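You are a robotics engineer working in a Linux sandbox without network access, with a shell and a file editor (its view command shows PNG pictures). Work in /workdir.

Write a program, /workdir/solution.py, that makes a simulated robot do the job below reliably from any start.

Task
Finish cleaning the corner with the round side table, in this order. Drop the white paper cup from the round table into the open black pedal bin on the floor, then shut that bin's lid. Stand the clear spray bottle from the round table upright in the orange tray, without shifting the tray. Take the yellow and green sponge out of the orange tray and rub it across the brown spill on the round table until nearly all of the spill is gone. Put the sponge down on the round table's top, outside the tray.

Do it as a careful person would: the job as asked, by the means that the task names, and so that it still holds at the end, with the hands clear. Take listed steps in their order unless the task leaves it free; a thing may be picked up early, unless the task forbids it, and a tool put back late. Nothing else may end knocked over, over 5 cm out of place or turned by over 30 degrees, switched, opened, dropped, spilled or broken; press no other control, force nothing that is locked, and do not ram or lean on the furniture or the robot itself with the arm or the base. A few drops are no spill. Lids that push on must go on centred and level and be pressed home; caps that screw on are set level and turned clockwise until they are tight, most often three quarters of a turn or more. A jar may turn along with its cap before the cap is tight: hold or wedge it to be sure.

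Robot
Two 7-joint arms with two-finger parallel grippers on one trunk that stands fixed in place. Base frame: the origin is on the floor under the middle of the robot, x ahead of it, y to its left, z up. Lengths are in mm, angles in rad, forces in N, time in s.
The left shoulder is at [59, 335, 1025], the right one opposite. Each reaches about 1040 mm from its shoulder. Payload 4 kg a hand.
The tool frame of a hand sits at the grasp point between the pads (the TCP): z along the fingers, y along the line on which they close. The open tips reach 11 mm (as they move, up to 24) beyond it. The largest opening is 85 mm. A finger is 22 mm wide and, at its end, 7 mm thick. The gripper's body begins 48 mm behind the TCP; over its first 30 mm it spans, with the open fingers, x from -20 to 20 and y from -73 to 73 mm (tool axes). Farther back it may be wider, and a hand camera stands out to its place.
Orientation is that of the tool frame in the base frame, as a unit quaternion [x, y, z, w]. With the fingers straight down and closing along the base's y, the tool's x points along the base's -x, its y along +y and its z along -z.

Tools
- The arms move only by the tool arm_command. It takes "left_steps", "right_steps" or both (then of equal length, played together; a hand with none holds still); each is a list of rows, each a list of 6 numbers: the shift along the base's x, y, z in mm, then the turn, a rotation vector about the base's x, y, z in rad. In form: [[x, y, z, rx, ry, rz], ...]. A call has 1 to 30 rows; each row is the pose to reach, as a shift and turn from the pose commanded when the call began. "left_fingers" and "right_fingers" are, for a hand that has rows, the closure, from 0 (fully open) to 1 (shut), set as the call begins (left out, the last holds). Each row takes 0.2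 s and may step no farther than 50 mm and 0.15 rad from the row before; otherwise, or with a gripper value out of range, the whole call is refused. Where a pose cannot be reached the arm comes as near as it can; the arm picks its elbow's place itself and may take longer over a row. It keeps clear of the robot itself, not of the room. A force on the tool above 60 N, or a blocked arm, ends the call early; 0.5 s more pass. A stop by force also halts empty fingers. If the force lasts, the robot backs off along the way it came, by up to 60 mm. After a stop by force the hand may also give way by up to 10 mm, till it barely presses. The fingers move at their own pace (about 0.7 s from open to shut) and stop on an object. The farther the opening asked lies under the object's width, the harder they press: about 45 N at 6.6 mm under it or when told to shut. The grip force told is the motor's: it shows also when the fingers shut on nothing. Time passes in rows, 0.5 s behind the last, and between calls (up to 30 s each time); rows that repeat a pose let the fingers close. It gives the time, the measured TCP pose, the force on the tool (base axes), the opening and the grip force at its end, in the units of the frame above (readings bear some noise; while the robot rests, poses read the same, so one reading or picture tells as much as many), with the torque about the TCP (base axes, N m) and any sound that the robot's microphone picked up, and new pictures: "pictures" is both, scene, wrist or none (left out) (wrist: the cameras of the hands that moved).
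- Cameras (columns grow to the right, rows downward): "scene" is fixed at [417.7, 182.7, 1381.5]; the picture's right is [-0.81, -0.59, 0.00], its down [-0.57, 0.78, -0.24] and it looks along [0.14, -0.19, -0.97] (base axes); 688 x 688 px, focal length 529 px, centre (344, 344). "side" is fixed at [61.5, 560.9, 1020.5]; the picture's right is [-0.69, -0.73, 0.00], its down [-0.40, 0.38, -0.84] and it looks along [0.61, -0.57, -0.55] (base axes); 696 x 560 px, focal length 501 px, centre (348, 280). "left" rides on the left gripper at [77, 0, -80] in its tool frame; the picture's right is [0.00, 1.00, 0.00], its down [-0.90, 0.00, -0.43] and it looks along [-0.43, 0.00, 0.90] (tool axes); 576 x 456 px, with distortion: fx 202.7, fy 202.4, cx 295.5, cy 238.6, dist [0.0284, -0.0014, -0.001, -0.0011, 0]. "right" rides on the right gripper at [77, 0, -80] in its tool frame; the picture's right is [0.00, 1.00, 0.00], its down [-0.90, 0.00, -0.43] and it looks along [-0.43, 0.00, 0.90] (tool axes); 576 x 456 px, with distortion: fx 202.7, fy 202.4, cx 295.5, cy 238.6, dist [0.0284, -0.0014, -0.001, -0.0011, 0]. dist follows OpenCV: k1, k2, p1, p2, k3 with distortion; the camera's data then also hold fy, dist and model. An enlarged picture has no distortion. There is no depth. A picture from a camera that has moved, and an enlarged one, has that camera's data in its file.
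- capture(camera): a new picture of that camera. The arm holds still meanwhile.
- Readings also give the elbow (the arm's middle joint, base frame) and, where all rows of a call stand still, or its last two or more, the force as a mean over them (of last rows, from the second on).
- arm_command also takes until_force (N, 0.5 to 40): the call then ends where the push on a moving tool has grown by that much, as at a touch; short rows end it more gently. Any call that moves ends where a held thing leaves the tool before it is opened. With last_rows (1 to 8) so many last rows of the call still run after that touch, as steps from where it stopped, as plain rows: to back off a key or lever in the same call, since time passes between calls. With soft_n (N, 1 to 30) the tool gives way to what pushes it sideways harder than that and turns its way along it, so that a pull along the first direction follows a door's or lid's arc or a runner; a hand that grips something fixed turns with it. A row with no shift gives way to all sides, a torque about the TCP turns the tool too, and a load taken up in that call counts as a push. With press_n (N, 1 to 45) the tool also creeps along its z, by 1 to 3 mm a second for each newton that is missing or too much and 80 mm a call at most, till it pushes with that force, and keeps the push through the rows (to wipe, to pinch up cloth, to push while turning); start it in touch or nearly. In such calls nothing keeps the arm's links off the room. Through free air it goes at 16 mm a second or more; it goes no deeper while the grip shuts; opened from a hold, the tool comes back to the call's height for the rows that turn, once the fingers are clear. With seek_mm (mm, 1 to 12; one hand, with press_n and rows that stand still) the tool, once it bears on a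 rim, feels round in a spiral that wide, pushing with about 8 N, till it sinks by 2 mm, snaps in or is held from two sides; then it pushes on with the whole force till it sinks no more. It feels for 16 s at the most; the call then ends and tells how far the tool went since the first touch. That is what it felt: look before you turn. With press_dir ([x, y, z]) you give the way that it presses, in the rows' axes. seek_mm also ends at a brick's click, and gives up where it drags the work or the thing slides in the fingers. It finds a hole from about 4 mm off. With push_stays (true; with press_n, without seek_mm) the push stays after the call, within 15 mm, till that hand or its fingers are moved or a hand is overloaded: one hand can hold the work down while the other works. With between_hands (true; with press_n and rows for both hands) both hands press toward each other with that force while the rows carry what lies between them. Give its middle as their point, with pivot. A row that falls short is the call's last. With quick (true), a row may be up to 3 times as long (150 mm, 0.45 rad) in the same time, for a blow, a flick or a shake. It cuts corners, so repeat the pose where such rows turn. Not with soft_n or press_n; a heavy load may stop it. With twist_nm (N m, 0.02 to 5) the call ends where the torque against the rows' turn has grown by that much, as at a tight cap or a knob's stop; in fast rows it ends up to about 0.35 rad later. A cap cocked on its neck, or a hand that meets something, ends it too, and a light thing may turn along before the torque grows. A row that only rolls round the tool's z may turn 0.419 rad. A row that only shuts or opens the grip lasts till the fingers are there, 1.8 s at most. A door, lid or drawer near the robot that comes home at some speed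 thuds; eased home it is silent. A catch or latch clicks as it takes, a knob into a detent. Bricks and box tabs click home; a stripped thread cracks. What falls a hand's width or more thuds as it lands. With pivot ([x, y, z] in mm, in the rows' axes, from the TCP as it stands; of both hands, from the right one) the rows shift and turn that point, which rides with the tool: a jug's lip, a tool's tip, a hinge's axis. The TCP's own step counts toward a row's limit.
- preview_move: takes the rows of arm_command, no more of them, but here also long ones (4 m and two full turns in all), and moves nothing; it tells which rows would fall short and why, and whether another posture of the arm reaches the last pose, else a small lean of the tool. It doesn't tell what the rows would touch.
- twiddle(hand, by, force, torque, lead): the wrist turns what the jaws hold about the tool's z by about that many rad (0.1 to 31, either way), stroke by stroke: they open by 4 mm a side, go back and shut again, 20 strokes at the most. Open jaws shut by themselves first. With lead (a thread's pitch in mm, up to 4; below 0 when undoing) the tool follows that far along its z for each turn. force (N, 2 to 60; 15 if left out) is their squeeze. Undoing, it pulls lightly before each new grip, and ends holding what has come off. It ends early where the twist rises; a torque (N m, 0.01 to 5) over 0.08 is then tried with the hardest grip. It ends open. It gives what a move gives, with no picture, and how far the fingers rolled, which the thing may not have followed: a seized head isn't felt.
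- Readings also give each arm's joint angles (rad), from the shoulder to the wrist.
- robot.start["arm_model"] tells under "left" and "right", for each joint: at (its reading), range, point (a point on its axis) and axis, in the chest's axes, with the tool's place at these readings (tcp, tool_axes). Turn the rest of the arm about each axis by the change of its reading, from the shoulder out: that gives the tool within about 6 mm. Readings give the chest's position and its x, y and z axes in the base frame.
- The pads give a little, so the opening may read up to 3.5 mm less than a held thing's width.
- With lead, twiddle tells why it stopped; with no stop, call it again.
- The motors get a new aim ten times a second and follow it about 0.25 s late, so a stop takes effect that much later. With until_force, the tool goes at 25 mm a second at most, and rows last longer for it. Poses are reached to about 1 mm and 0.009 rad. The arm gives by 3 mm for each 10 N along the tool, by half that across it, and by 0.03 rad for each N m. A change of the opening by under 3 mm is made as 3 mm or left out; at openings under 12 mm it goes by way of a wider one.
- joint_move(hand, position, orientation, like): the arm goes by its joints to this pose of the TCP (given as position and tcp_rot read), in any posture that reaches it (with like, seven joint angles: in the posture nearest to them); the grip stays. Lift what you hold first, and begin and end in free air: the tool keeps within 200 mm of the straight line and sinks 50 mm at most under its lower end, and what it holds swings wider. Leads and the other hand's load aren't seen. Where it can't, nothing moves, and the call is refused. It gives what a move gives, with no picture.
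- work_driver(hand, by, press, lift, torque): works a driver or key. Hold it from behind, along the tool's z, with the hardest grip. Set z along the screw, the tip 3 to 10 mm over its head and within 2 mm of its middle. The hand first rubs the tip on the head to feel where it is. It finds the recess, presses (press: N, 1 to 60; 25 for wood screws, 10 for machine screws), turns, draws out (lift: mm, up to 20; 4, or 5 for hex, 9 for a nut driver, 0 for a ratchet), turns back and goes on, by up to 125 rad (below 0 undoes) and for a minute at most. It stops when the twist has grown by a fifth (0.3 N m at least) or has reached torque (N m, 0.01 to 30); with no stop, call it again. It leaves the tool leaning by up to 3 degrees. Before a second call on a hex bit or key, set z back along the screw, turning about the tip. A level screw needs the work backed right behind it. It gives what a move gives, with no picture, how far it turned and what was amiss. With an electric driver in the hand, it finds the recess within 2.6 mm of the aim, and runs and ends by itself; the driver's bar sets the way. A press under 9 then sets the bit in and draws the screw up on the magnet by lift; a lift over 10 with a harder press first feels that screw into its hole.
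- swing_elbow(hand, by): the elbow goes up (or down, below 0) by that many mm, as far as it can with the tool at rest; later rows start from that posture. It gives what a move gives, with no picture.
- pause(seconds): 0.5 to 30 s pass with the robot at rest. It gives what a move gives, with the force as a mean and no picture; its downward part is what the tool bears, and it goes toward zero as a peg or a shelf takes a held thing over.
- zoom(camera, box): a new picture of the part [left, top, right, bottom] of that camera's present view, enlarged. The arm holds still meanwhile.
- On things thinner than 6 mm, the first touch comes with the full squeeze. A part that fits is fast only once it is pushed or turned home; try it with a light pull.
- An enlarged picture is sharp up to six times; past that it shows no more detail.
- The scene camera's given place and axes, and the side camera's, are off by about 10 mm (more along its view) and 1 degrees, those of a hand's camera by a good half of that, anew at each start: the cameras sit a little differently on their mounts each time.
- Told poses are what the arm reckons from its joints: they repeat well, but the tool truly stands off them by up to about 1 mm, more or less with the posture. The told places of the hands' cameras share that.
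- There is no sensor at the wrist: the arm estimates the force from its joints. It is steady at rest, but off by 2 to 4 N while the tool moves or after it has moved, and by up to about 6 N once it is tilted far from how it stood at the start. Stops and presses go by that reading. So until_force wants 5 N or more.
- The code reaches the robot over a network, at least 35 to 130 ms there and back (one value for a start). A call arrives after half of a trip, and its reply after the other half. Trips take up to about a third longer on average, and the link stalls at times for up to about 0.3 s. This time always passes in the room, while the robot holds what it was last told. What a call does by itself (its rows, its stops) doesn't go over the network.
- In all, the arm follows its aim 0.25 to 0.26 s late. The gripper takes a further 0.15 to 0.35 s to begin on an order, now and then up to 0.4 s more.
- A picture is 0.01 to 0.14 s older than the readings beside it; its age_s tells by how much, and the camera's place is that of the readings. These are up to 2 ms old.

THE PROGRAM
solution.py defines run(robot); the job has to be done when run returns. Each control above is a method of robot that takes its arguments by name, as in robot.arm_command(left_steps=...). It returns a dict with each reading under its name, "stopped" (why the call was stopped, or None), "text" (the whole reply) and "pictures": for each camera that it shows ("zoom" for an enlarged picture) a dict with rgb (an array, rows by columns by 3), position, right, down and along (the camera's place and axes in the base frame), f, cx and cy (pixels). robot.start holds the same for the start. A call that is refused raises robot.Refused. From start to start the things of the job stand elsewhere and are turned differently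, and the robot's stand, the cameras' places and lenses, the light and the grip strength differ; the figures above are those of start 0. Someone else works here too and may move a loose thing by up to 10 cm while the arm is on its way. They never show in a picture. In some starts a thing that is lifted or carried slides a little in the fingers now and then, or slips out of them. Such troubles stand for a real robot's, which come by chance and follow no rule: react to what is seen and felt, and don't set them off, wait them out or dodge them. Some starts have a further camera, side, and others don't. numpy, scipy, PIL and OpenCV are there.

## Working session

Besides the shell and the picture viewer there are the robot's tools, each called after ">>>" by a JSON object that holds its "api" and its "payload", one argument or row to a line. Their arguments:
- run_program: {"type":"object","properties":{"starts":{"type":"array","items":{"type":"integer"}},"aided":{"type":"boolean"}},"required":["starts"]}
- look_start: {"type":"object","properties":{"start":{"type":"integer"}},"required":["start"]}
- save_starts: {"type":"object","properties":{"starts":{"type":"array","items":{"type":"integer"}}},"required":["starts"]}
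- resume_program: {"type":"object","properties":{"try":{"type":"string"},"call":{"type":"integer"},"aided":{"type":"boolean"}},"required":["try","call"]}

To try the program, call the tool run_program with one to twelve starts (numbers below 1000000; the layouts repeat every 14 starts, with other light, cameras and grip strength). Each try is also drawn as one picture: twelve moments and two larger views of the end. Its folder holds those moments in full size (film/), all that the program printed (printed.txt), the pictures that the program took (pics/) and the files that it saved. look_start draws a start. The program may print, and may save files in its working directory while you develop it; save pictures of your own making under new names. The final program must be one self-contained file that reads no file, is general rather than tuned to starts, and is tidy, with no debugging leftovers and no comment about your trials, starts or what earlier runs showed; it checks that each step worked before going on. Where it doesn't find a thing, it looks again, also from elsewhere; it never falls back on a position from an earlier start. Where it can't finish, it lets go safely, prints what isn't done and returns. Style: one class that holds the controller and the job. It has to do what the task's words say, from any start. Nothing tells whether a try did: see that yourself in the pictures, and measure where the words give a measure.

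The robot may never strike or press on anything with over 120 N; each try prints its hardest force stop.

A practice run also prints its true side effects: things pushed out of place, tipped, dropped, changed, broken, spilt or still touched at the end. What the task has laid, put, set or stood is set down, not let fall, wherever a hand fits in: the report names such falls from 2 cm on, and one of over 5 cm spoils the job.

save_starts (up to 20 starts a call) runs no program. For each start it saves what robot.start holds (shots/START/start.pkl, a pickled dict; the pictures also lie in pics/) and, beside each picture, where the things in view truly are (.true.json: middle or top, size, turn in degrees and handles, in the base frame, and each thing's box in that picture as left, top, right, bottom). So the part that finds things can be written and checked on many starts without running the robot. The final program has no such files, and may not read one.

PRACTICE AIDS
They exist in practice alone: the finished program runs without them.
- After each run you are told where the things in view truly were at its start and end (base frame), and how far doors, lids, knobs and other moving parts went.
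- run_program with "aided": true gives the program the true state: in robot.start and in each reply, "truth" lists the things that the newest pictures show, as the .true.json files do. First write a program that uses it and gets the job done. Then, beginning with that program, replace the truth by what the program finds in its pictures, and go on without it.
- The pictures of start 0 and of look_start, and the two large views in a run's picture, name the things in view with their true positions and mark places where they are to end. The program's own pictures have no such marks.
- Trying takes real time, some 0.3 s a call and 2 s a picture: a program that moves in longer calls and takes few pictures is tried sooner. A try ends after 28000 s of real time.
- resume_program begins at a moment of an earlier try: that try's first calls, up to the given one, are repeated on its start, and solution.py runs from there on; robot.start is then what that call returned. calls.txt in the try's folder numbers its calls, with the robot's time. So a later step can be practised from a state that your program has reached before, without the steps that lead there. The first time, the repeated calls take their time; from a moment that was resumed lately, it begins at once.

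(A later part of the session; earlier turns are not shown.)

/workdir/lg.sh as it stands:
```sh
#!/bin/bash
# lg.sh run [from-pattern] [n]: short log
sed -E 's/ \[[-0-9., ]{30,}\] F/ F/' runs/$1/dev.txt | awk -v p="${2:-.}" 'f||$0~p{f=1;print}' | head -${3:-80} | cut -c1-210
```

```bash
cd /workdir; ls; wc -l src/*; ./lg.sh 015_start100 "STEP survey" 70
```

```text
__pycache__
an.py
build.sh
data.py
exp_lib.py
geo.py
lg.sh
mock.py
mont.py
old
pics
runs
shots
sim_ik.py
solution.py
src
start0
summ.py
summ2.py
t1.py
t10.py
t11.py
t12.py
t2.py
t3.py
t4.py
t5.py
t6.py
t7.py
t8.py
t8b.py
t9.py
tcal.py
tdet.py
treplay.py
v
  148 src/10_base.py
  115 src/15_see.py
  117 src/20_match.py
   74 src/22_things.py
  298 src/30_arm.py
  223 src/35_find.py
  341 src/40_job.py
    4 src/50_run.py
   38 src/dev_log.py
   78 src/dev_truth.py
   18 src/exp_cup.py
 1454 total
STEP survey True
   find_cup None True [[772.7, -242.6, 521.0], [0.0, 0.0, 1.0]]
r 54.8 14 travel/travel/close_in [ 724 -155  663] F [-0.3, -2.6, -1.4] w 85.2 0.1 
   find_cup right True [[773.0, -242.7, 521.0], [0.0, 0.0, 1.0]]
r 58.0 5 close_in/bin_the_cup [ 746 -197  622] F [-0.6, -0.6, -0.3] w 85.2 0.1 
   find_cup right True [[773.4, -241.7, 521.0], [0.0, 0.0, 1.0]]
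r 60.3 3 close_in/bin_the_cup [ 760 -219  601] F [-1.2, -0.9, 0.5] w 85.2 0.2 
   find_cup right True [[772.7, -242.3, 521.0], [0.0, 0.0, 1.0]]
r 62.5 3 close_in/bin_the_cup [ 773 -242  578] F [-0.6, -0.6, -0.7] w 85.2 0.1 
   find_cup right True [[773.0, -241.4, 521.0], [0.0, 0.0, 1.0]]
r 65.2 1 grip/pick_up/bin_the_cup [ 773 -243  578] F [-0.6, 0.6, -0.6] w 58.9 0.7 ['stopped in row 1 (right hand): the held thing left the tool; the commanded pose is now the measured one']
r 68.2 2 pick_up/bin_the_cup [ 772 -244  582] F [0.3, -0.2, -0.9] w 58.9 0.1 ['stopped in row 1 (right hand): the held thing left the tool; the commanded pose is now the measured one']
TRAVEL FAILED right [571. 260. 397.] stopped in row 1 (right hand): the held thing left the tool; the commanded pose is now the measured one
TRAVEL FAILED right [571. 260. 397.] stopped in row 1 (right hand): the held thing left the tool; the commanded pose is now the measured one
TRAVEL FAILED right [571. 260. 397.] stopped in row 1 (right hand): the held thing left the tool; the commanded pose is now the measured one
TRAVEL FAILED right [571. 260. 397.] stopped in row 1 (right hand): the held thing left the tool; the commanded pose is now the measured one
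TRAVEL FAILED right [571. 260. 397.] stopped in row 1 (right hand): the held thing left the tool; the commanded pose is now the measured one
TRAVEL FAILED right [571. 260. 397.] stopped in row 1 (right hand): the held thing left the tool; the commanded pose is now the measured one
TRAVEL FAILED right [571. 260. 397.] stopped in row 1 (right hand): the held thing left the tool; the commanded pose is now the measured one
TRAVEL FAILED right [571. 260. 397.] stopped in row 1 (right hand): the held thing left the tool; the commanded pose is now the measured one
r 79.5 1 travel/travel/carry [ 772 -242  589] F [-0.5, -1.5, -1.2] w 58.9 1.0 
r 80.9 3 lower/withdraw/bin_the_cup [ 772 -242  571] F [0.6, -0.8, 1.7] w 58.9 2.0 
r 82.1 1 grip/let_go/withdraw [ 772 -242  570] F [0.1, -1.0, 0.2] w 85.2 0.1 
r 83.8 5 back_off/let_go/withdraw [ 738 -182  628] F [-0.2, -2.4, -0.5] w 85.2 0.1 
r 87.6 14 travel/travel/rest [ 370 -400  841] F [1.0, -0.8, -1.5] w 85.2 0.1 
   cup_in_bin None False [[571.5, 260.4, 312.0], 48.0, 98.8]
l 90.7 11 travel/travel/seek [320 425 622] F [1.5, 0.3, -0.3] w 85.2 0.2 
   cup_in_bin left False [[571.5, 260.4, 312.0], 48.0, 98.8]
TRAVEL FAILED left [284. 174. 622.] None
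l 95.2 11 travel/travel/rest [370 400 840] F [-0.3, 0.5, -1.6] w 85.2 0.0 
r 98.7 13 travel/travel/seek [491 -28 622] F [0.8, -0.3, -0.1] w 85.2 0.0 
   cup_in_bin right False [[571.5, 260.4, 312.0], 48.0, 98.8]
r 101.3 8 travel/travel/seek [299 136 623] F [0.7, -1.8, 0.2] w 85.2 0.1 
   cup_in_bin right False [[571.5, 260.4, 312.0], 48.0, 98.8]
r 106.6 22 travel/travel/rest [ 370 -400  839] F [0.2, -0.1, -1.1] w 85.2 0.0 
   cup_in_bin None False [[571.5, 260.4, 312.0], 48.0, 98.8]
STEP bin_the_cup False
   find_cup None True [[773.3, -242.6, 521.0], [0.0, 0.0, 1.0]]
r 111.4 14 travel/travel/close_in [ 724 -155  662] F [-1.9, -1.6, -2.6] w 85.2 0.0 
   find_cup right True [[773.9, -242.5, 521.0], [0.0, 0.0, 1.0]]
r 114.7 5 close_in/bin_the_cup [ 747 -196  623] F [-2.2, -0.2, -1.2] w 85.2 0.0 
   find_cup right True [[834.8, -319.4, 521.0], [0.0, 0.0, 1.0]]
r 115.9 1 back_off/close_in/bin_the_cup [ 739 -183  635] F [-0.7, -0.9, -0.5] w 85.2 0.1 
r 120.3 14 travel/travel/rest [ 371 -400  840] F [0.1, -0.9, -1.0] w 85.2 0.0 
STEP bin_the_cup False
   find_cup None True [[833.9, -318.5, 521.0], [0.0, 0.0, 1.0]]
STEP bin_the_cup False
   find_cup None True [[834.8, -319.7, 521.0], [0.0, 0.0, 1.0]]
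STEP bin_the_cup False
   find_cup None True [[836.1, -318.9, 521.0], [0.0, 0.0, 1.0]]
STEP bin_the_cup False
   find_bin None True [[573.1, 261.2, 312.0], 48.0, 97.8]
l 123.0 1 grip/ease_lid_down/shut_the_lid [370 400 840] F [-0.1, 0.5, -1.9] w 60.4 0.1 
l 126.1 11 travel/travel/ease_lid_down [681 381 641] F [1.2, 0.7, -0.9] w 60.4 0.0 
   find_bin left True [[573.3, 259.3, 312.0], 48.0, 98.0]
l 130.1 8 ease_lid_down/shut_the_lid [699 399 564] F [1.4, 0.7, -0.6] w 60.4 0.1 
l 137.4 22 ease_lid_down/shut_the_lid [501 179 376] F [3.1, 1.2, 0.1] w 60.4 1.0 
l 140.0 10 ease_lid_down/shut_the_lid [467 140 396] F [3.1, 1.4, -0.6] w 60.4 0.0 ['heard: thud']
l 141.6 1 grip/press_lid_home/shut_the_lid [467 140 396] F [3.6, 0.8, -0.4] w 0.0 23.3 
l 144.6 11 travel/travel/press_lid_home [533 213 406] F [1.2, 0.1, -0.7] w 0.0 24.0 
l 147.0 7 lower/press_lid_home/shut_the_lid [532 214 371] F [0.6, 0.0, -0.1] w 0.0 23.6 ['stopped in row 6 (left hand): the force on the tool changed by as much as was asked; the commanded pose now li']
l 148.0 2 press_lid_home/shut_the_lid [532 213 406] F [-0.6, 0.7, -1.5] w 0.0 23.2 
l 152.5 15 travel/travel/rest [371 400 840] F [-1.1, 1.4, -1.4] w 0.0 23.0 
l 163.7 1 grip/shut_the_lid [370 400 840] F [0.3, 1.2, -1.1] w 85.2 0.1 
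   find_bin None True [[573.3, 259.3, 312.0], 48.0, 0.0]
STEP shut_the_lid True
   find_bottle None True [[707.4, -295.0, 521.0], [0.0, 0.0, 1.0]]
r 167.0 9 travel/travel/close_in [ 573 -294  650] F [-1.5, -0.6, 0.3] w 85.2 0.1 
   find_bottle right True [[708.0, -295.9, 521.0], [0.0, 0.0, 1.0]]
r 170.4 5 close_in/stand_the_bottle [ 633 -296  630] F [-2.0, -1.3, -0.6] w 85.2 0.1 
```

```bash
cd /workdir; cat src/10_base.py src/30_arm.py
```

```text
"""Clean the corner with the round side table: cup, bin lid, spray bottle, spill, sponge.

Lengths are in mm and angles in degrees; a pose is a pair (position, rotation matrix).
"""
import itertools

import cv2
import numpy as np
from scipy.optimize import least_squares
from scipy.spatial import KDTree
from scipy.spatial.transform import Rotation

UP = np.array([0.0, 0.0, 1.0])
OPEN = 85.0
REACH = (258.0, 716.0)          # shoulder to wrist, short of the ends of the elbow joint
REST_JOINTS = [-0.5, 0.5, -0.3, 2.2, 0.2, 0.4, 0.0]
MOUNT_ERRORS = {"scene": [10, 10, 15, 1, 1, 1], "left": [6, 6, 8, 0.6, 0.6, 0.6], "right": [6, 6, 8, 0.6, 0.6, 0.6]}

# Sizes of the things. Where they stand is always found in the pictures.
TABLE_HEIGHT, TABLE_RADIUS, INLAY_RADIUS, DESK_HEIGHT = 521.0, 279.0, 247.0, 760.0
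TRAY_HALF, TRAY_HEIGHT, TRAY_FLOOR = np.array([135.0, 114.0]), 45.0, 3.0
TRAY_SLICES = [(44.0, 1.6, 19.5), (36.0, 1.6, 19.5), (2.0, 23.0, 15.0)]      # height, inset, corner radius
CUP_RADIUS, CUP_HEIGHT = 32.5, 70.0
BOTTLE_RADIUS, BOTTLE_HEIGHT = 21.5, 185.0
SPONGE_HALF = np.array([45.0, 30.0, 16.0])
SPONGE_SLICES = [(16.0, 0.5, 7.0), (8.0, 0.0, 7.0)]
BIN_RADIUS, BIN_HEIGHT, HINGE_OUT = 128.0, 312.0, 139.0
LID_LENGTH, LID_THICKNESS = 269.0, 35.0


# ---------------------------------------------------------------- geometry

def heading(az):
    az = np.radians(az)
    return np.stack([np.cos(az), np.sin(az), np.zeros_like(az)], axis=-1)


def bearing(v):
    return float(np.degrees(np.arctan2(v[1], v[0])))


def wrap(angle, period=360.0):
    return (angle + period / 2) % period - period / 2


def turn(axis, angle):
    return Rotation.from_rotvec(np.radians(angle) * np.asarray(axis, float)).as_matrix()


def hand_axes(az, tilt):
    """Fingers leaning by tilt from straight down toward az, the camera on the far side."""
    return turn(UP, az) @ turn([0, 1, 0], -tilt) @ np.diag([1.0, -1.0, -1.0])


def shifted(pose, by):
    return pose[0] + by, pose[1]


def backed(pose, by):
    return pose[0] - by * pose[1][:, 2], pose[1]


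def stacked(poses):
    return np.array([p for p, _ in poses]), np.array([a for _, a in poses])


def pose_gap(first, second):
    """The distance and the angle between two poses."""
    angle = Rotation.from_matrix(first[1] @ second[1].T).magnitude()
    return np.linalg.norm(first[0] - second[0]), np.degrees(angle)


def sample_path(poses, step, angle_step=0.12):
    """Poses along the straight lines through the given ones, without the first."""
    out = []
    for (p, a), (q, b) in zip(poses, poses[1:]):
        spin = Rotation.from_matrix(b @ a.T).as_rotvec()
        count = int(max(np.linalg.norm(q - p) / step, np.linalg.norm(spin) / angle_step)) + 1
        t = np.arange(1, count + 1)[:, None] / count
        out += zip(p + t * (q - p), Rotation.from_rotvec(t * spin).as_matrix() @ a)
    return out


def rows_from(origin, poses):
    p, a = origin
    return [np.r_[q - p, Rotation.from_matrix(b @ a.T).as_rotvec()].tolist() for q, b in poses]


def corner_gap(*overhangs):
    """Signed distance to a block, from how far a point overhangs it along each axis."""
    outside = np.sqrt(sum(np.maximum(o, 0) ** 2 for o in overhangs))
    return outside + np.minimum(np.maximum.reduce(np.broadcast_arrays(*overhangs)), 0)


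def oblong_gap(points, centre, yaw, half, rounding=0.0):
    """Signed distance, seen from above, to a rectangle with rounded corners."""
    d = points[..., :2] - centre[:2]
    along, across = d @ heading(yaw)[:2], d @ heading(yaw + 90)[:2]
    return corner_gap(abs(along) - half[0] + rounding, abs(across) - half[1] + rounding) - rounding


def cylinder_gap(points, foot, axis, radius, low, high):
    d = points - foot
    h = d @ axis
    off = np.linalg.norm(d - h[..., None] * axis, axis=-1)
    return corner_gap(off - radius, np.maximum(low - h, h - high))


def lid_frame(mouth, az, angle):
    """The bin's hinge, the direction from it along the lid, and the lid's outward normal."""
    out, a = heading(az), np.radians(angle)
    return mouth + HINGE_OUT * out, np.sin(a) * UP - np.cos(a) * out, np.cos(a) * UP + np.sin(a) * out


def finger_tip(opening):
    """How far the tips reach beyond the grasp point."""
    return 24.0 - 13.0 * (opening / OPEN) ** 2


def hand_spheres(opening):
    """The gripper, its cameras and the wrist as rows of (x, y, z, radius) in the tool frame."""
    tip, half = finger_tip(opening), opening / 2
    balls = [(0, 0, -66, 18), (80, 0, -96, 21), (52, 0, -113, 9), (-46, 0, -95, 19), (-46, 0, -109, 19)]
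    balls += [(62, y, -150, 24) for y in (-28, 0, 28)]
    balls += [(0, 0, z, 41) for z in range(-130, -311, -30)]
    for side in (-1, 1):
        balls.append((0, side * 21, -70, 19))
        for x in (-1, 1):
            balls += [(5 * x, side * (half + 6), tip - back, 6) for back in (6, 16, 26, 36)]
            knuckle, root = np.array([half + 19, tip - 52]), np.array([48 + 0.16 * opening, -84])
            for y, z in np.linspace(knuckle, root, 3):
                balls.append((7 * x, side * y, z, 12))
            balls.append((10 * x, side * (half / 2 + 8), tip / 2 - 56, 9))
    return np.array(balls, float)


def rod_spheres(foot, axis, sections):
    return np.array([np.r_[foot + h * axis, radius] for h, radius in sections])


def sponge_spheres(centre, yaw):
    corners = itertools.product((-33, -11, 11, 33), (-18, 0, 18), (-4, 4))
    return np.array([np.r_[centre + turn(UP, yaw) @ c, 12.0] for c in corners])


def into_hand(spheres, pose):
    return np.c_[(spheres[:, :3] - pose[0]) @ pose[1], spheres[:, 3]]



class CornerCleaner:
    """Drives the two arms, keeps track of what stands where, and does the job."""

    def __init__(self, robot):
        self.robot = robot
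        self.state = robot.start
        self.table = None       # middle of its top
        self.desk = None        # (a point on its front edge, direction away from us)
        self.bin = None         # (middle of its mouth, direction of the hinge, lid angle)
        self.tray = None        # (middle of its foot, yaw)
        self.cup = None         # (middle of its foot, axis)
        self.bottle = None      # (middle of its foot, axis)
        self.sponge = None      # (middle, yaw)
        self.spill = None       # points of the table's top that it covered at first
        self.remains = None     # those that it still covers
        self.mounts = {}        # camera: the shift and turn that put its told pose right
        self.load = {"left": None, "right": None}       # spheres in the tool frame
        self.taken_at = {}      # hand: the pose in which it took its load
        self.gentle = False     # whether the load is held too lightly to be felt
        self.arms = {}
        for hand, model in robot.start["arm_model"].items():
            joints = np.array(model["point"]) + robot.start["chest position"]
            tcp = np.array(model["tcp"]) + robot.start["chest position"]
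            links = np.diff([joints[1], joints[3], joints[5], tcp], axis=0)
            self.arms[hand] = (joints[1], *np.linalg.norm(links, axis=1))

    # ------------------------------------------------------------ arm control

    def pose(self, hand):
        return (np.array(self.state[hand + "_position"]),
                Rotation.from_quat(self.state[hand + "_tcp_rot"]).as_matrix())

    def opening(self, hand):
        return self.state[hand + "_grip_width"]

    def body(self, hand):
        """The hand and its load as spheres in the tool frame."""
        spheres = hand_spheres(self.opening(hand))
        return spheres if self.load[hand] is None else np.vstack([spheres, self.load[hand]])

    def radial(self, hand, point):
        """The direction from the shoulder to a point."""
        return bearing(point - self.arms[hand][0])

    def command(self, hand, rows, **options):
        self.state = self.robot.arm_command(**{hand + "_steps": rows}, **options)
        return self.state["stopped"] is None

    def follow(self, hand, poses, step=35.0, **options):
        """Go through the poses in straight lines; False if the arm stopped or fell short."""
        samples = sample_path([self.pose(hand)] + list(poses), step)
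        for first in range(0, len(samples), 30):
            if not self.command(hand, rows_from(self.pose(hand), samples[first:first + 30]), **options):
                return False
        return np.linalg.norm(self.pose(hand)[0] - samples[-1][0]) < 12

    def grip(self, hand, opening):
        if abs(self.opening(hand) - opening) > 2:
            self.command(hand, [[0.0] * 6], **{hand + "_fingers": float(1 - opening / OPEN)})

    def previews(self, hand, poses):
        rows = rows_from(self.pose(hand), sample_path([self.pose(hand)] + list(poses), 150.0, 0.4))
        return "fall short" not in self.robot.preview_move(**{hand + "_steps": rows[:30]})["text"]

    @staticmethod
    def rest_pose(hand):
        return np.array([370.0, 400.0 if hand == "left" else -400.0, 840.0]), hand_axes(0, 0)

    def take_rest_posture(self, hand):
        position, axes = self.rest_pose(hand)
        self.state = self.robot.joint_move(hand=hand, position=position.tolist(), like=REST_JOINTS,
                                           orientation=Rotation.from_matrix(axes).as_quat().tolist())

    def wake(self, hand):
        """Draw the hand back from wherever it starts and bring its camera to the far side."""
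        position, axes = self.pose(hand)
        rest = self.rest_pose(hand)[0]
        self.follow(hand, [(np.r_[position[:2], max(position[2], rest[2])], axes), (rest, axes)])
        self.take_rest_posture(hand)
        self.grip(hand, OPEN)
        return np.linalg.norm(self.pose(hand)[0] - rest) < 30

    def rest(self, hand):
        """Park the hand out of the overhead camera's way and undo the drift of its joints."""
        rest = self.rest_pose(hand)
        if np.linalg.norm(self.pose(hand)[0] - rest[0]) > 15:
            self.travel(hand, rest) or self.travel(hand, (rest[0], self.pose(hand)[1]))
        drift = np.abs(np.array(self.state[hand + "_joint angles"]) - REST_JOINTS).max()
        if drift > 0.7 and self.pose(hand)[0][2] > rest[0][2] - 20:
            self.take_rest_posture(hand)

    # ------------------------------------------------------------ room to move

    def lid_frame(self, angle):
        return lid_frame(*self.bin[:2], angle)

    def obstacles(self, points):
        """Signed distance from the points to each thing that is known and not in a hand."""
        gaps = {}
        if self.table is not None:
            gaps["table"] = cylinder_gap(points, self.table, UP, TABLE_RADIUS, -80, 0)
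        if self.tray is not None:
            height = points[..., 2] - self.tray[0][2]
            inset = -oblong_gap(points, *self.tray, TRAY_HALF, 20)
            wall = np.clip(23 - 0.22 * height, 13, 23)
            gaps["tray"] = corner_gap(np.maximum(-inset, inset - wall), height - TRAY_HEIGHT)
        if self.desk is not None:
            edge, away = self.desk
            depth, above = (points - edge) @ away, points[..., 2] - edge[2]
            beside_table = TABLE_RADIUS + 15 - np.linalg.norm((points - self.table)[..., :2], axis=-1)
            gaps["desk"] = np.minimum.reduce([corner_gap(-depth, np.maximum(above, -35 - above)),
                                              corner_gap(20 - depth, np.maximum(above, -110 - above)),
                                              corner_gap(20 - depth, above, beside_table),
                                              corner_gap(160 - depth, above)])
        if self.bin is not None:
            mouth, az, angle = self.bin
            hinge, along, normal = self.lid_frame(angle)
            gaps["bin"] = cylinder_gap(points, mouth, UP, BIN_RADIUS, -BIN_HEIGHT, 5)
            gaps["lid"] = cylinder_gap(points, hinge + HINGE_OUT * along, normal, BIN_RADIUS + 2, 0, 28)
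            gaps["behind the bin"] = 115 - (points - hinge) @ heading(az)
        if self.cup is not None:
            gaps["cup"] = cylinder_gap(points, *self.cup, CUP_RADIUS, 0, CUP_HEIGHT)
        if self.bottle is not None:
            gaps["bottle"] = cylinder_gap(points, *self.bottle, BOTTLE_RADIUS, 0, 125)
            gaps["trigger"] = cylinder_gap(points, *self.bottle, 36, 121, BOTTLE_HEIGHT)
        if self.sponge is not None:
            gaps["sponge"] = corner_gap(oblong_gap(points, *self.sponge, SPONGE_HALF, 8),
                                        points[..., 2] - self.sponge[0][2] - SPONGE_HALF[2])
        return gaps

    def strain(self, hand, positions, axes):
        """0 where the arm reaches with ease, elbow up; 1 and more at the ends of its joints."""
        shoulder, upper, fore, tool = self.arms[hand]
        wrist = positions - tool * axes[..., 2]
        span = np.linalg.norm(wrist - shoulder, axis=-1, keepdims=True)
        line = (wrist - shoulder) / span
        lift = UP - line * line[..., 2:]
        lift /= np.linalg.norm(lift, axis=-1, keepdims=True)
        part = (span ** 2 + upper ** 2 - fore ** 2) / (2 * span)
        elbow = shoulder + part * line + np.sqrt(np.maximum(upper ** 2 - part ** 2, 0)) * lift
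        bend = np.arccos(np.clip(((wrist - elbow) * axes[..., 2]).sum(-1) / fore, -1, 1))
        span = span[..., 0]
        worst = np.maximum.reduce([(REACH[0] - span) / 20, (span - REACH[1]) / 12, (bend - 2.0) / 0.25])
        return np.maximum(worst + 1, 0) ** 2

    def clearances(self, poses, spheres):
        """For each obstacle, the gap to the spheres of the tool frame at each pose."""
        positions, axes = stacked(poses)
        points = positions[:, None] + spheres[:, :3] @ axes.transpose(0, 2, 1)
        return {name: (gap - spheres[:, 3]).min(axis=1) for name, gap in self.obstacles(points).items()}

    def crowding(self, hand, poses, spheres, wanted=None, usual=25.0):
        """A cost for each pose: 0 with the wanted room all round, inf if it touches or is out of reach."""
        strain = self.strain(hand, *stacked(poses))
        cost = np.where(strain < 1.5, 0.3 * strain, np.inf)
        for name, gap in self.clearances(poses, spheres).items():
            room = (wanted or {}).get(name, usual)
            if room is not None:
                cost += np.where(gap < 2.0, np.inf, (np.maximum(room - gap, 0) / room) ** 2)
        return cost

    def ways(self, hand, start, goal):
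        """Straight and roundabout ways between two poses, short and easy ones first."""
        ways = [[goal]]
        for rise, draw in itertools.product((0, 20, 45, 70, 100, 140, 200), (0, -60, 50, 110, 180)):
            first, last = (p + rise * UP - draw * heading(self.radial(hand, p)) for p, _ in (start, goal))
            level = max(first[2], last[2])
            routes = [(first, goal[0]), (start[0], last), (first, last),
                      (np.r_[first[:2], level], np.r_[last[:2], level])]
            turns = [(start[1], goal[1]), (start[1], start[1]), (goal[1], goal[1])]
            ways += [[(p, a), (q, b), goal] for (p, q), (a, b) in itertools.product(routes, turns)]

        def effort(way):
            positions, axes = stacked([start] + sample_path([start] + way, 40.0, 0.15))
            wrists = positions - 150 * axes[..., 2]
            length = np.linalg.norm(np.diff([positions, wrists], axis=1), axis=-1).sum() / 2
            return length + 150 * self.strain(hand, positions, axes).max()

        return sorted(ways, key=effort)

    def travel(self, hand, goal, step=35.0):
        """Go to a pose by the shortest way that keeps hand and load off the room."""
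        start, spheres = self.pose(hand), self.body(hand)
        ends = self.clearances([start, goal], spheres)

        def shortfall(way):
            samples = sample_path([start] + way, 15.0, 0.08)
            from_start, from_goal = (np.linalg.norm(stacked(samples)[0] - p, axis=1) for p, _ in (start, goal))
            worst = 0.0
            for name, gap in self.clearances(samples, spheres).items():
                room = np.minimum(ends[name][0] + 0.15 * from_start, ends[name][1] + 0.15 * from_goal)
                worst = max(worst, np.max((np.minimum(room, 22.0) - gap) / np.maximum(np.minimum(room, 22.0), 8)))
            return worst

        ways = self.ways(hand, start, goal)
        for least, most in ((-1.0, 0.25), (0.25, 0.7)):
            clear = (way for way in ways if least < shortfall(way) <= most)
            for way in itertools.islice(clear, 12):
                if self.previews(hand, way):
                    return self.follow(hand, way, step)
        return False

    # ------------------------------------------------------------ picking up and setting down

    def holds(self, hand):
        return self.gentle or (self.state[hand + "_grasp_force"] > 0.9 and self.opening(hand) > 20)

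    def still_holds(self, hand):
        """A thing that slides in the fingers eases the grip for a moment, so feel twice."""
        if not self.holds(hand):
            self.state = self.robot.pause(seconds=1.0)
        if not self.holds(hand):
            self.load[hand] = None
        return self.load[hand] is not None

    def best_grasp(self, hand, grasps, costs, wanted, retreat):
        """The (cost, grasp) that leaves most room on the way in, or (inf, None)."""
        spheres = hand_spheres(OPEN)
        total = np.array(costs, float) + self.crowding(hand, grasps, spheres, wanted)
        for distance in (25, 55, 90, 130):
            total += self.crowding(hand, [retreat(g, distance) for g in grasps], spheres, wanted) / 3
        best = int(np.argmin(total))
        return total[best], grasps[best] if np.isfinite(total[best]) else None

    def close_in(self, hand, find, plan, retreat):
        """Bring the open hand round a thing, looking again at each stage and starting over if it moved."""
        stages = (130, 70, 35, 0)
        self.grip(hand, OPEN)
        reached = 0
        for _ in range(12):
            grasp = plan(hand)[1]
            if grasp is None:
                break
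            if reached:
                off, turned = pose_gap(self.pose(hand), retreat(grasp, stages[reached - 1]))
                if off > (25, 18, 12, 8)[reached - 1] or turned > 20:
                    self.back_off(hand, retreat, 70 - stages[reached - 1])
                    reached = 0
            if reached == len(stages):
                return True
            aim = retreat(grasp, stages[reached])
            arrived = self.follow(hand, [aim], 14.0, until_force=12) if reached else self.travel(hand, aim)
            reached += 1
            if not (arrived and find(hand)):
                break
        if reached:
            self.back_off(hand, retreat, 90 - stages[reached - 1])
        return False

    def back_off(self, hand, retreat, distance):
        if distance > 0:
            self.follow(hand, [retreat(self.pose(hand), distance)], 20.0)

    def pick_up(self, hand, openings, spheres, gentle=False):
        """Shut the fingers on a thing in steps, lifting a little after each."""
        self.taken_at[hand], self.gentle = self.pose(hand), gentle
        self.load[hand] = into_hand(spheres, self.pose(hand))
        for opening in openings:
            self.grip(hand, opening)
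            if gentle:
                self.state = self.robot.pause(seconds=1.5)
            self.follow(hand, [shifted(self.pose(hand), 12 / len(openings) * UP)], 8.0)
        return self.still_holds(hand)

    def carry(self, hand, goal):
        for _ in range(8):
            arrived = self.travel(hand, goal, 35.0 if self.gentle else 22.0)
            if not self.still_holds(hand):
                return False
            if arrived:
                return True
        return False

    def lower(self, hand, depth, force=5.0):
        """Go down until hand or load bears on something; False if it met nothing."""
        bottom = shifted(self.pose(hand), -depth * UP)
        for _ in range(3):
            if self.follow(hand, [bottom], 8.0, until_force=force):
                return False
            if "force" in (self.state["stopped"] or ""):
                break
        return True

    def let_go(self, hand, retreat):
        self.grip(hand, OPEN)
        self.load[hand] = None
        self.back_off(hand, retreat, 90)

    def withdraw(self, hand, retreat):
        """Put back what the hand may still hold, open it and park it."""
        if self.load[hand] is not None and self.carry(hand, shifted(self.taken_at[hand], 12 * UP)):
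            self.lower(hand, 20)
        if self.opening(hand) < OPEN - 5:
            self.let_go(hand, retreat)
        self.rest(hand)
        return True
```

```bash
cd /workdir; cat src/40_job.py src/50_run.py src/dev_log.py
```

```text
    # ------------------------------------------------------------ the cup

    def cup_grasp(self, hand):
        foot, axis = self.cup
        radial = self.radial(hand, foot)
        if axis[2] > 0.5:
            point, headings = foot + (CUP_HEIGHT - 13) * axis, round(radial, -1) + np.arange(-70, 71, 10)
        else:
            point, headings = foot + 48 * axis + 4 * UP, [radial + wrap(bearing(axis) - radial, 180)]
        options = list(itertools.product(headings, range(5, 66, 5)))
        grasps = [(point, hand_axes(az, tilt)) for az, tilt in options]
        costs = [((az - radial) / 120) ** 2 + ((tilt - 32) / 80) ** 2 for az, tilt in options]
        return self.best_grasp(hand, grasps, costs, {"cup": 7, "table": 12}, backed)

    def drop_pose(self, hand):
        mouth = self.bin[0]
        held = np.degrees(np.arccos(-self.taken_at[hand][1][2, 2]))
        options = list(itertools.product((-20, 0, 20), range(25, 66, 5), (85, 110, 140)))
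        poses = [(mouth + height * UP, hand_axes(self.radial(hand, mouth) + az, tilt)) for az, tilt, height in options]
        costs = [(az / 60) ** 2 + ((tilt - held) / 20) ** 2 + height / 100 for az, tilt, height in options]
        return poses[int(np.argmin(costs + self.crowding(hand, poses, hand_spheres(OPEN))))]

    def bring_over_bin(self, hand):
        for _ in range(3):
            if not self.carry(hand, self.drop_pose(hand)):
                return False
            self.find_bin(hand)
            if np.linalg.norm((self.pose(hand)[0] - self.bin[0])[:2]) < 25:
                return True
        return False

    def bin_the_cup(self):
        if self.seek(self.find_cup):
            hand = min(self.arms, key=lambda h: self.cup_grasp(h)[0] + 0.5 * (h == "left"))
            if self.close_in(hand, self.find_cup, self.cup_grasp, backed):
                spheres, self.cup = rod_spheres(*self.cup, [(22, 24), (42, 31)]), None
                if self.pick_up(hand, [58], spheres, gentle=True) and self.bring_over_bin(hand):
                    self.let_go(hand, backed)
            self.withdraw(hand, backed)
            if self.cup is not None:
                return False
        self.cup = None
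        return self.seek(self.cup_in_bin, self.bin[0])

    # ------------------------------------------------------------ the lid

    def lid_pose(self, angle, depth):
        """The open fingers on either side of the lid's free edge, reaching over it by depth."""
        hinge, along, normal = self.lid_frame(angle)
        az = self.bin[1]
        lean = np.interp(angle, [10, 98], [62, 18])
        axes = turn(heading(az + 90), -lean) @ hand_axes(az - 90, 0)
        return hinge + LID_LENGTH * along + 7 * normal + (depth - finger_tip(60)) * axes[:, 2], axes

    def ease_lid_down(self, hand):
        self.grip(hand, 60)
        for _ in range(3):
            aim = self.lid_pose(self.bin[2], -50)
            if not self.travel(hand, aim):
                return
            self.find_bin(hand)
            if pose_gap(aim, self.lid_pose(self.bin[2], -50))[0] < 25:
                break
        angle = self.bin[2]
        if not self.follow(hand, [self.lid_pose(angle, -25), self.lid_pose(angle, 32)], 12.0, until_force=10):
            self.back_off(hand, backed, 60)
        elif self.follow(hand, [self.lid_pose(a, 32) for a in np.arange(angle, 11, -4.0)], 25.0):
            self.follow(hand, [self.lid_pose(12, -25)], 6.0)
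            self.bin = (*self.bin[:2], 0.0)
        else:
            self.back_off(hand, backed, 60)

    def press_lid_home(self, hand):
        """Feel with the shut fingers whether the lid lies on the bin, and press it if it doesn't."""
        hinge, along, _ = self.lid_frame(0)
        above = (hinge + 200 * along + (70 + finger_tip(0)) * UP, hand_axes(self.radial(hand, hinge), 10))
        self.grip(hand, 0)
        if not self.travel(hand, above):
            return False
        for force in (6, 15, 30):
            touched = self.lower(hand, self.pose(hand)[0][2] - finger_tip(0) - hinge[2] - 15, force)
            height = self.pose(hand)[0][2] - finger_tip(0) - hinge[2]
            if not touched or height < LID_THICKNESS + 5:
                break
        self.follow(hand, [above], 20.0)
        return touched and height < LID_THICKNESS + 5

    def shut_the_lid(self):
        hand = "left"
        self.find_bin()
        if self.bin[2] > 30:
            self.ease_lid_down(hand)
        shut = self.bin[2] <= 30 and self.press_lid_home(hand)
        self.rest(hand)
        self.grip(hand, OPEN)
        self.find_bin()
        return shut

    # ------------------------------------------------------------ the bottle

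    @staticmethod
    def level_retreat(pose, distance):
        """Back from an upright thing, rising and steepening so that the wrist stays off the trunk."""
        az = bearing(pose[1][:, 2])
        return pose[0] + distance * (0.35 * UP - heading(az)), turn(heading(az + 90), 0.14 * distance) @ pose[1]

    def bottle_grasp(self, hand):
        foot, axis = self.bottle
        radial = self.radial(hand, foot)
        options = list(itertools.product(round(radial, -1) + np.arange(-60, 61, 10), (64, 68, 72)))
        grasps = [backed((foot + 82 * axis, hand_axes(az, tilt)), 5) for az, tilt in options]
        costs = [((az - radial - 10) / 100) ** 2 + ((tilt - 67) / 10) ** 2 for az, tilt in options]
        return self.best_grasp(hand, grasps, costs, {"bottle": 14, "trigger": 10, "table": 12}, self.level_retreat)

    def bottle_place(self, hand, foot_in_hand):
        """The pose that stands the held bottle in the tray, clear of its walls and far from the sponge."""
        centre, yaw = self.tray
        axes = self.taken_at[hand][1]
        poses, costs = [], []
        for a, b in itertools.product(range(-72, 73, 12), range(-48, 49, 12)):
            foot = centre + a * heading(yaw) + b * heading(yaw + 90) + TRAY_FLOOR * UP
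            from_sponge = np.inf if self.sponge is None else np.linalg.norm((foot - self.sponge[0])[:2])
            for az in range(-45, 46, 15):
                turned = turn(UP, self.radial(hand, foot) + az - bearing(axes[:, 2])) @ axes
                poses.append((foot - turned @ foot_in_hand, turned))
                costs.append((az / 120) ** 2 + (max(160 - from_sponge, 0) / 50) ** 2)
        total = costs + self.crowding(hand, poses, self.load[hand], {"table": None})
        for distance in (0, 40, 90):
            leaving = [self.level_retreat(pose, distance) for pose in poses]
            total += self.crowding(hand, leaving, hand_spheres(OPEN), {"table": None, "tray": 15}) / 2
        return poses[int(np.argmin(total))] if np.isfinite(total.min()) else None

    def bottle_in_tray(self):
        return self.bottle is not None and self.bottle[1][2] > 0.9 and self.in_tray(self.bottle[0])

    def bring_into_tray(self, hand, foot_in_hand):
        for _ in range(3):
            place, tray = self.bottle_place(hand, foot_in_hand), self.tray
            if place is None or not self.carry(hand, shifted(place, 25 * UP)):
                return False
            if not (self.find_tray(hand) or self.find_tray()):
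                self.carry(hand, shifted(self.level_retreat(place, 200), 80 * UP))
                self.find_tray()
            elif np.linalg.norm(self.tray[0] - tray[0]) < 10:
                return self.lower(hand, 40) and self.still_holds(hand)
        return False

    def stand_the_bottle(self):
        hand = "right"
        if not self.seek(self.find_bottle):
            return False
        if not self.bottle_in_tray() and self.close_in(hand, self.find_bottle, self.bottle_grasp, self.level_retreat):
            position, axes = self.pose(hand)
            foot_in_hand = (self.bottle[0] - position) @ axes
            sections = [(h, BOTTLE_RADIUS) for h in (21, 45, 70, 100)] + [(135, 30), (160, 32)]
            spheres, self.bottle = rod_spheres(*self.bottle, sections), None
            if self.pick_up(hand, [36], spheres) and self.bring_into_tray(hand, foot_in_hand):
                position, axes = self.pose(hand)
                self.bottle = (position + axes @ foot_in_hand, UP)
                self.let_go(hand, self.level_retreat)
                stands = self.find_bottle(hand) and self.bottle_in_tray()
                self.rest(hand)
                return stands
        self.withdraw(hand, self.level_retreat)
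        return self.bottle_in_tray()

    # ------------------------------------------------------------ the sponge

    @staticmethod
    def steep_retreat(pose, distance):
        return shifted(pose, distance * (0.6 * UP - 0.45 * pose[1][:, 2]))

    @staticmethod
    def sponge_pose(centre, az, tilt):
        """The grasp across the sponge's width, with the tips a little over its underside."""
        t = np.radians(tilt)
        height = finger_tip(44) * np.cos(t) + 11 * np.sin(t) + 10 - SPONGE_HALF[2]
        return centre + height * UP - 8 * np.sin(t) * heading(az), hand_axes(az, tilt)

    def sponge_grasp(self, hand, sponge=None):
        centre, yaw = self.sponge if sponge is None else sponge
        off = wrap(yaw - self.radial(hand, centre), 180)
        tilts = range(10, 51, 5)
        grasps = [self.sponge_pose(centre, self.radial(hand, centre) + off, tilt) for tilt in tilts]
        costs = [((tilt - 30) / 40) ** 2 + (off / 120) ** 2 for tilt in tilts]
        return self.best_grasp(hand, grasps, costs, {"sponge": None, "table": 8, "tray": 10}, self.steep_retreat)

    def take_sponge(self, hand):
        if not self.close_in(hand, self.find_sponge, self.sponge_grasp, self.steep_retreat):
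            return False
        spheres, self.sponge = sponge_spheres(*self.sponge), None
        return self.pick_up(hand, [53, 42], spheres)

    def sponge_pose_at(self, hand, foot, az):
        """The pose that puts the held sponge flat on foot with its length along az."""
        axes = self.taken_at[hand][1]
        axes = turn(UP, az - bearing(axes[:, 2])) @ axes
        return foot + SPONGE_HALF[2] * UP - axes @ self.load[hand][:, :3].mean(axis=0), axes

    def set_sponge_down(self, hand, near, in_tray):
        """Lay the held sponge close to a point, where the right hand can take it, and see it lie."""
        options = []
        for dx, dy, az in itertools.product(range(-90, 91, 15), range(-90, 91, 15), range(-40, 41, 10)):
            foot = np.array([near[0] + dx, near[1] + dy, self.table[2] + TRAY_FLOOR * in_tray])
            if self.in_tray(foot) == in_tray and np.linalg.norm(foot - self.table) < TABLE_RADIUS - 60:
                options.append((foot, az))
        poses = [self.sponge_pose_at(hand, *option) for option in options]
        costs = np.array([(np.linalg.norm((foot - near)[:2]) / 200) ** 2 for foot, _ in options])
        costs += self.crowding(hand, poses, self.load[hand], {"table": None, "tray": 15})
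        costs += self.crowding(hand, poses, hand_spheres(OPEN), {"table": None, "tray": 10})
        for k in np.flatnonzero(costs < costs.min() + 1):
            costs[k] += min(self.sponge_grasp("right", (options[k][0] + SPONGE_HALF[2] * UP, options[k][1]))[0], 5) - 5
        if np.isinf(costs.min()) or not self.carry(hand, shifted(poses[int(np.argmin(costs))], 12 * UP)):
            return False
        self.lower(hand, 18)
        self.let_go(hand, self.steep_retreat)
        return self.find_sponge(hand)

    def fetch_sponge(self):
        """Get the sponge into the right hand; the left one first turns it if it lies crosswise."""
        if self.load["right"] is not None:
            return True
        self.withdraw("right", self.steep_retreat)
        if not self.seek(self.find_sponge):
            return False
        if self.sponge_grasp("right")[0] > max(0.8, self.sponge_grasp("left")[0]):
            centre = self.sponge[0]
            turned = self.take_sponge("left") and self.set_sponge_down("left", centre, self.in_tray(centre))
            self.withdraw("left", self.steep_retreat)
            if not turned:
                return False
        return self.take_sponge("right")

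    def strokes(self, hand, spill):
        """Sideways strokes, as (first pose, last pose), that together cover the spill's points."""
        if not len(spill):
            return []
        lanes = []
        middle = spill.mean(axis=0)
        radial = self.radial(hand, middle)
        spheres = hand_spheres(self.opening(hand))
        for az in radial + np.arange(-45, 46, 7.5):
            along, across = heading(az), heading(az + 90)
            a, b = (spill - middle) @ along, (spill - middle) @ across
            stops = np.arange(b.min() - 24, b.max() + 30, 6.0)
            origin = self.sponge_pose_at(hand, middle, az)
            for offset in np.arange(a.min() - 24, a.max() + 30, 6.0):
                shifts = offset * along + stops[:, None] * across
                poses = [shifted(origin, shift) for shift in shifts]
                free = np.linalg.norm((middle + shifts - self.table)[:, :2], axis=1) < TABLE_RADIUS - 30
                free &= self.strain(hand, origin[0] + shifts, origin[1]) < 1
                for body, room in ((self.load[hand], 8), (spheres, 14)):
                    for name, gap in self.clearances(poses, body).items():
                        free &= (gap > room) | (name == "table")
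                free = np.flatnonzero(free)
                run = max(np.split(free, np.flatnonzero(np.diff(free) > 1) + 1), key=len)
                if len(run) > 3:
                    covered = (abs(a - offset) < 34) & (b > stops[run[0]] - 18) & (b < stops[run[-1]] + 18)
                    worth = covered * (1 - abs(a - offset) / 300 - abs(az - radial) / 400)
                    lanes.append((worth, b, stops[run], [poses[k] for k in run]))
        strokes, left = [], np.ones(len(spill), bool)
        while lanes and len(strokes) < 4:
            worth, b, stops, poses = max(lanes, key=lambda lane: lane[0] @ left)
            gained = left & (worth > 0)
            if gained.sum() <= 0.01 * len(spill):
                break
            first, last = (int(np.argmin(abs(stops - end))) for end in (b[gained].min() - 24, b[gained].max() + 24))
            strokes.append((poses[first], poses[last]))
            left &= ~gained
        return strokes

    def rub(self, hand, first, last):
        """Press the sponge on the table and draw it along a stroke and back."""
        if not self.carry(hand, shifted(first, 12 * UP)):
            return False
        self.lower(hand, 18)
        start = self.pose(hand)
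        rows = rows_from(start, sample_path([start, shifted(start, last[0] - first[0]), start], 15.0))
        self.command(hand, rows[:30], press_n=8, press_dir=[0, 0, -1])
        self.follow(hand, [shifted(self.pose(hand), 16 * UP)], 12.0)
        return self.still_holds(hand)

    def wipe_the_spill(self):
        hand = "right"
        if self.load[hand] is None and not self.seek(self.find_spill):
            return False
        if not self.fetch_sponge():
            return False
        middle = self.spill.mean(axis=0)
        az = self.radial(hand, middle)
        for _ in range(3):
            if not all(self.rub(hand, *stroke) for stroke in self.strokes(hand, self.remains)):
                return False
            if not self.carry(hand, (middle - 175 * heading(az) + 130 * UP, hand_axes(az, 30))):
                return False
            self.find_spill(hand)
            if len(self.remains) < 0.02 * len(self.spill):
                return True
        return len(self.remains) < 0.06 * len(self.spill)

    def put_the_sponge_down(self):
        hand = "right"
        if self.load[hand] is None and not (self.seek(self.find_sponge) and self.sponge_on_table()):
            self.fetch_sponge()
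        if self.load[hand] is not None:
            self.set_sponge_down(hand, self.table if self.spill is None else self.spill.mean(axis=0), False)
        self.withdraw(hand, self.steep_retreat)
        return self.seek(self.find_sponge) and self.sponge_on_table()

    def sponge_on_table(self):
        centre = self.sponge[0]
        return (oblong_gap(centre, *self.tray, TRAY_HALF) > 25
                and np.linalg.norm(centre - self.table) < TABLE_RADIUS - 20)

    def in_tray(self, point):
        return bool(oblong_gap(point, *self.tray, TRAY_HALF) < -15)

    # ------------------------------------------------------------ the whole job

    def succeeds(self, step, *arguments):
        """Try a step a few times; a call that the robot refuses only ends that try."""
        for _ in range(5):
            try:
                if step(*arguments):
                    return True
            except self.robot.Refused as refusal:
                print("Refused:", refusal)
        return False

    def work(self):
        steps = [(self.bin_the_cup, "dropping the cup into the bin"),
                 (self.shut_the_lid, "shutting the bin's lid"),
                 (self.stand_the_bottle, "standing the bottle in the tray"),
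                 (self.wipe_the_spill, "wiping up the spill"),
                 (self.put_the_sponge_down, "putting the sponge down on the table")]
        ready = all([self.succeeds(self.wake, hand) for hand in self.arms]) and self.succeeds(self.survey)
        undone = [name for step, name in steps if not (ready and self.succeeds(step))]
        for hand in self.arms:
            self.succeeds(self.withdraw, hand, self.steep_retreat)
        print("Not done: " + "; ".join(undone) if undone else "The corner is clean.")


def run(robot):
    CornerCleaner(robot).work()


def log(*a):
    with open('dev.txt','a') as f: print(*a,file=f)
class Dev(CornerCleaner):
    T={}
    def command(self, hand, rows, **options):
        ok=super().command(hand, rows, **options); o=self.state
        extra=[l[:110] for l in o['text'].split('\n') if l and not l.startswith(('left_','right_','chest','clock','left joints','right joints'))]
        import inspect
        who=[f.function for f in inspect.stack(0)[1:8] if f.function not in('follow','work','run','succeeds','<genexpr>','<listcomp>','st')][:3]
        log(hand[0],o['clock'],len(rows),'/'.join(who),np.round(o[hand+'_position']).astype(int),np.round(o[hand+'_joint angles'],2).tolist(),'F',o[hand+'_wrist_force'],'w',o[hand+'_grip_width'],o[hand+'_grasp_force'],extra or '')
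        return ok
    def travel(self,hand,goal,step=35.):
        ok=super().travel(hand,goal,step)
        if not ok: log('TRAVEL FAILED',hand,goal[0].round(),self.state['stopped'])
        return ok
    def succeeds(self,step,*a):
        def st():
            r=step(*a)
            if not a or not r: log('STEP',step.__name__,r)
            return r
        return super().succeeds(st)
    def picture(self,hand,around):
        import json,inspect
        p=super().picture(hand,around)
        with open('log.jsonl','a') as f: f.write(json.dumps({'cam':hand or 'scene','who':[f.function for f in inspect.stack(0)[2:6]],'T':{},'mounts':{k:v.tolist() for k,v in self.mounts.items()},'state':{k:v for k,v in self.state.items() if k.startswith(('left_','right_'))},'load':{h:None if v is None else v.tolist() for h,v in self.load.items()}})+'\n')
        return p
def _wrap(name,attr):
    def f(self,hand=None):
        r=getattr(CornerCleaner,name)(self,hand); v=getattr(self,attr)
        if attr=='remains': v=None if v is None else (len(v),len(self.spill))
        log('  ',name,hand,bool(r),None if v is None else [np.round(x,1).tolist() for x in v]); return r
    f.__name__=name; setattr(Dev,name,f)
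for n,a in (('find_cup','cup'),('find_bottle','bottle'),('find_sponge','sponge'),('find_bin','bin'),('find_tray','tray'),('find_table','table'),('find_spill','remains'),('cup_in_bin','bin')): _wrap(n,a)

def run(robot):
    c=Dev(robot); c.work()
```

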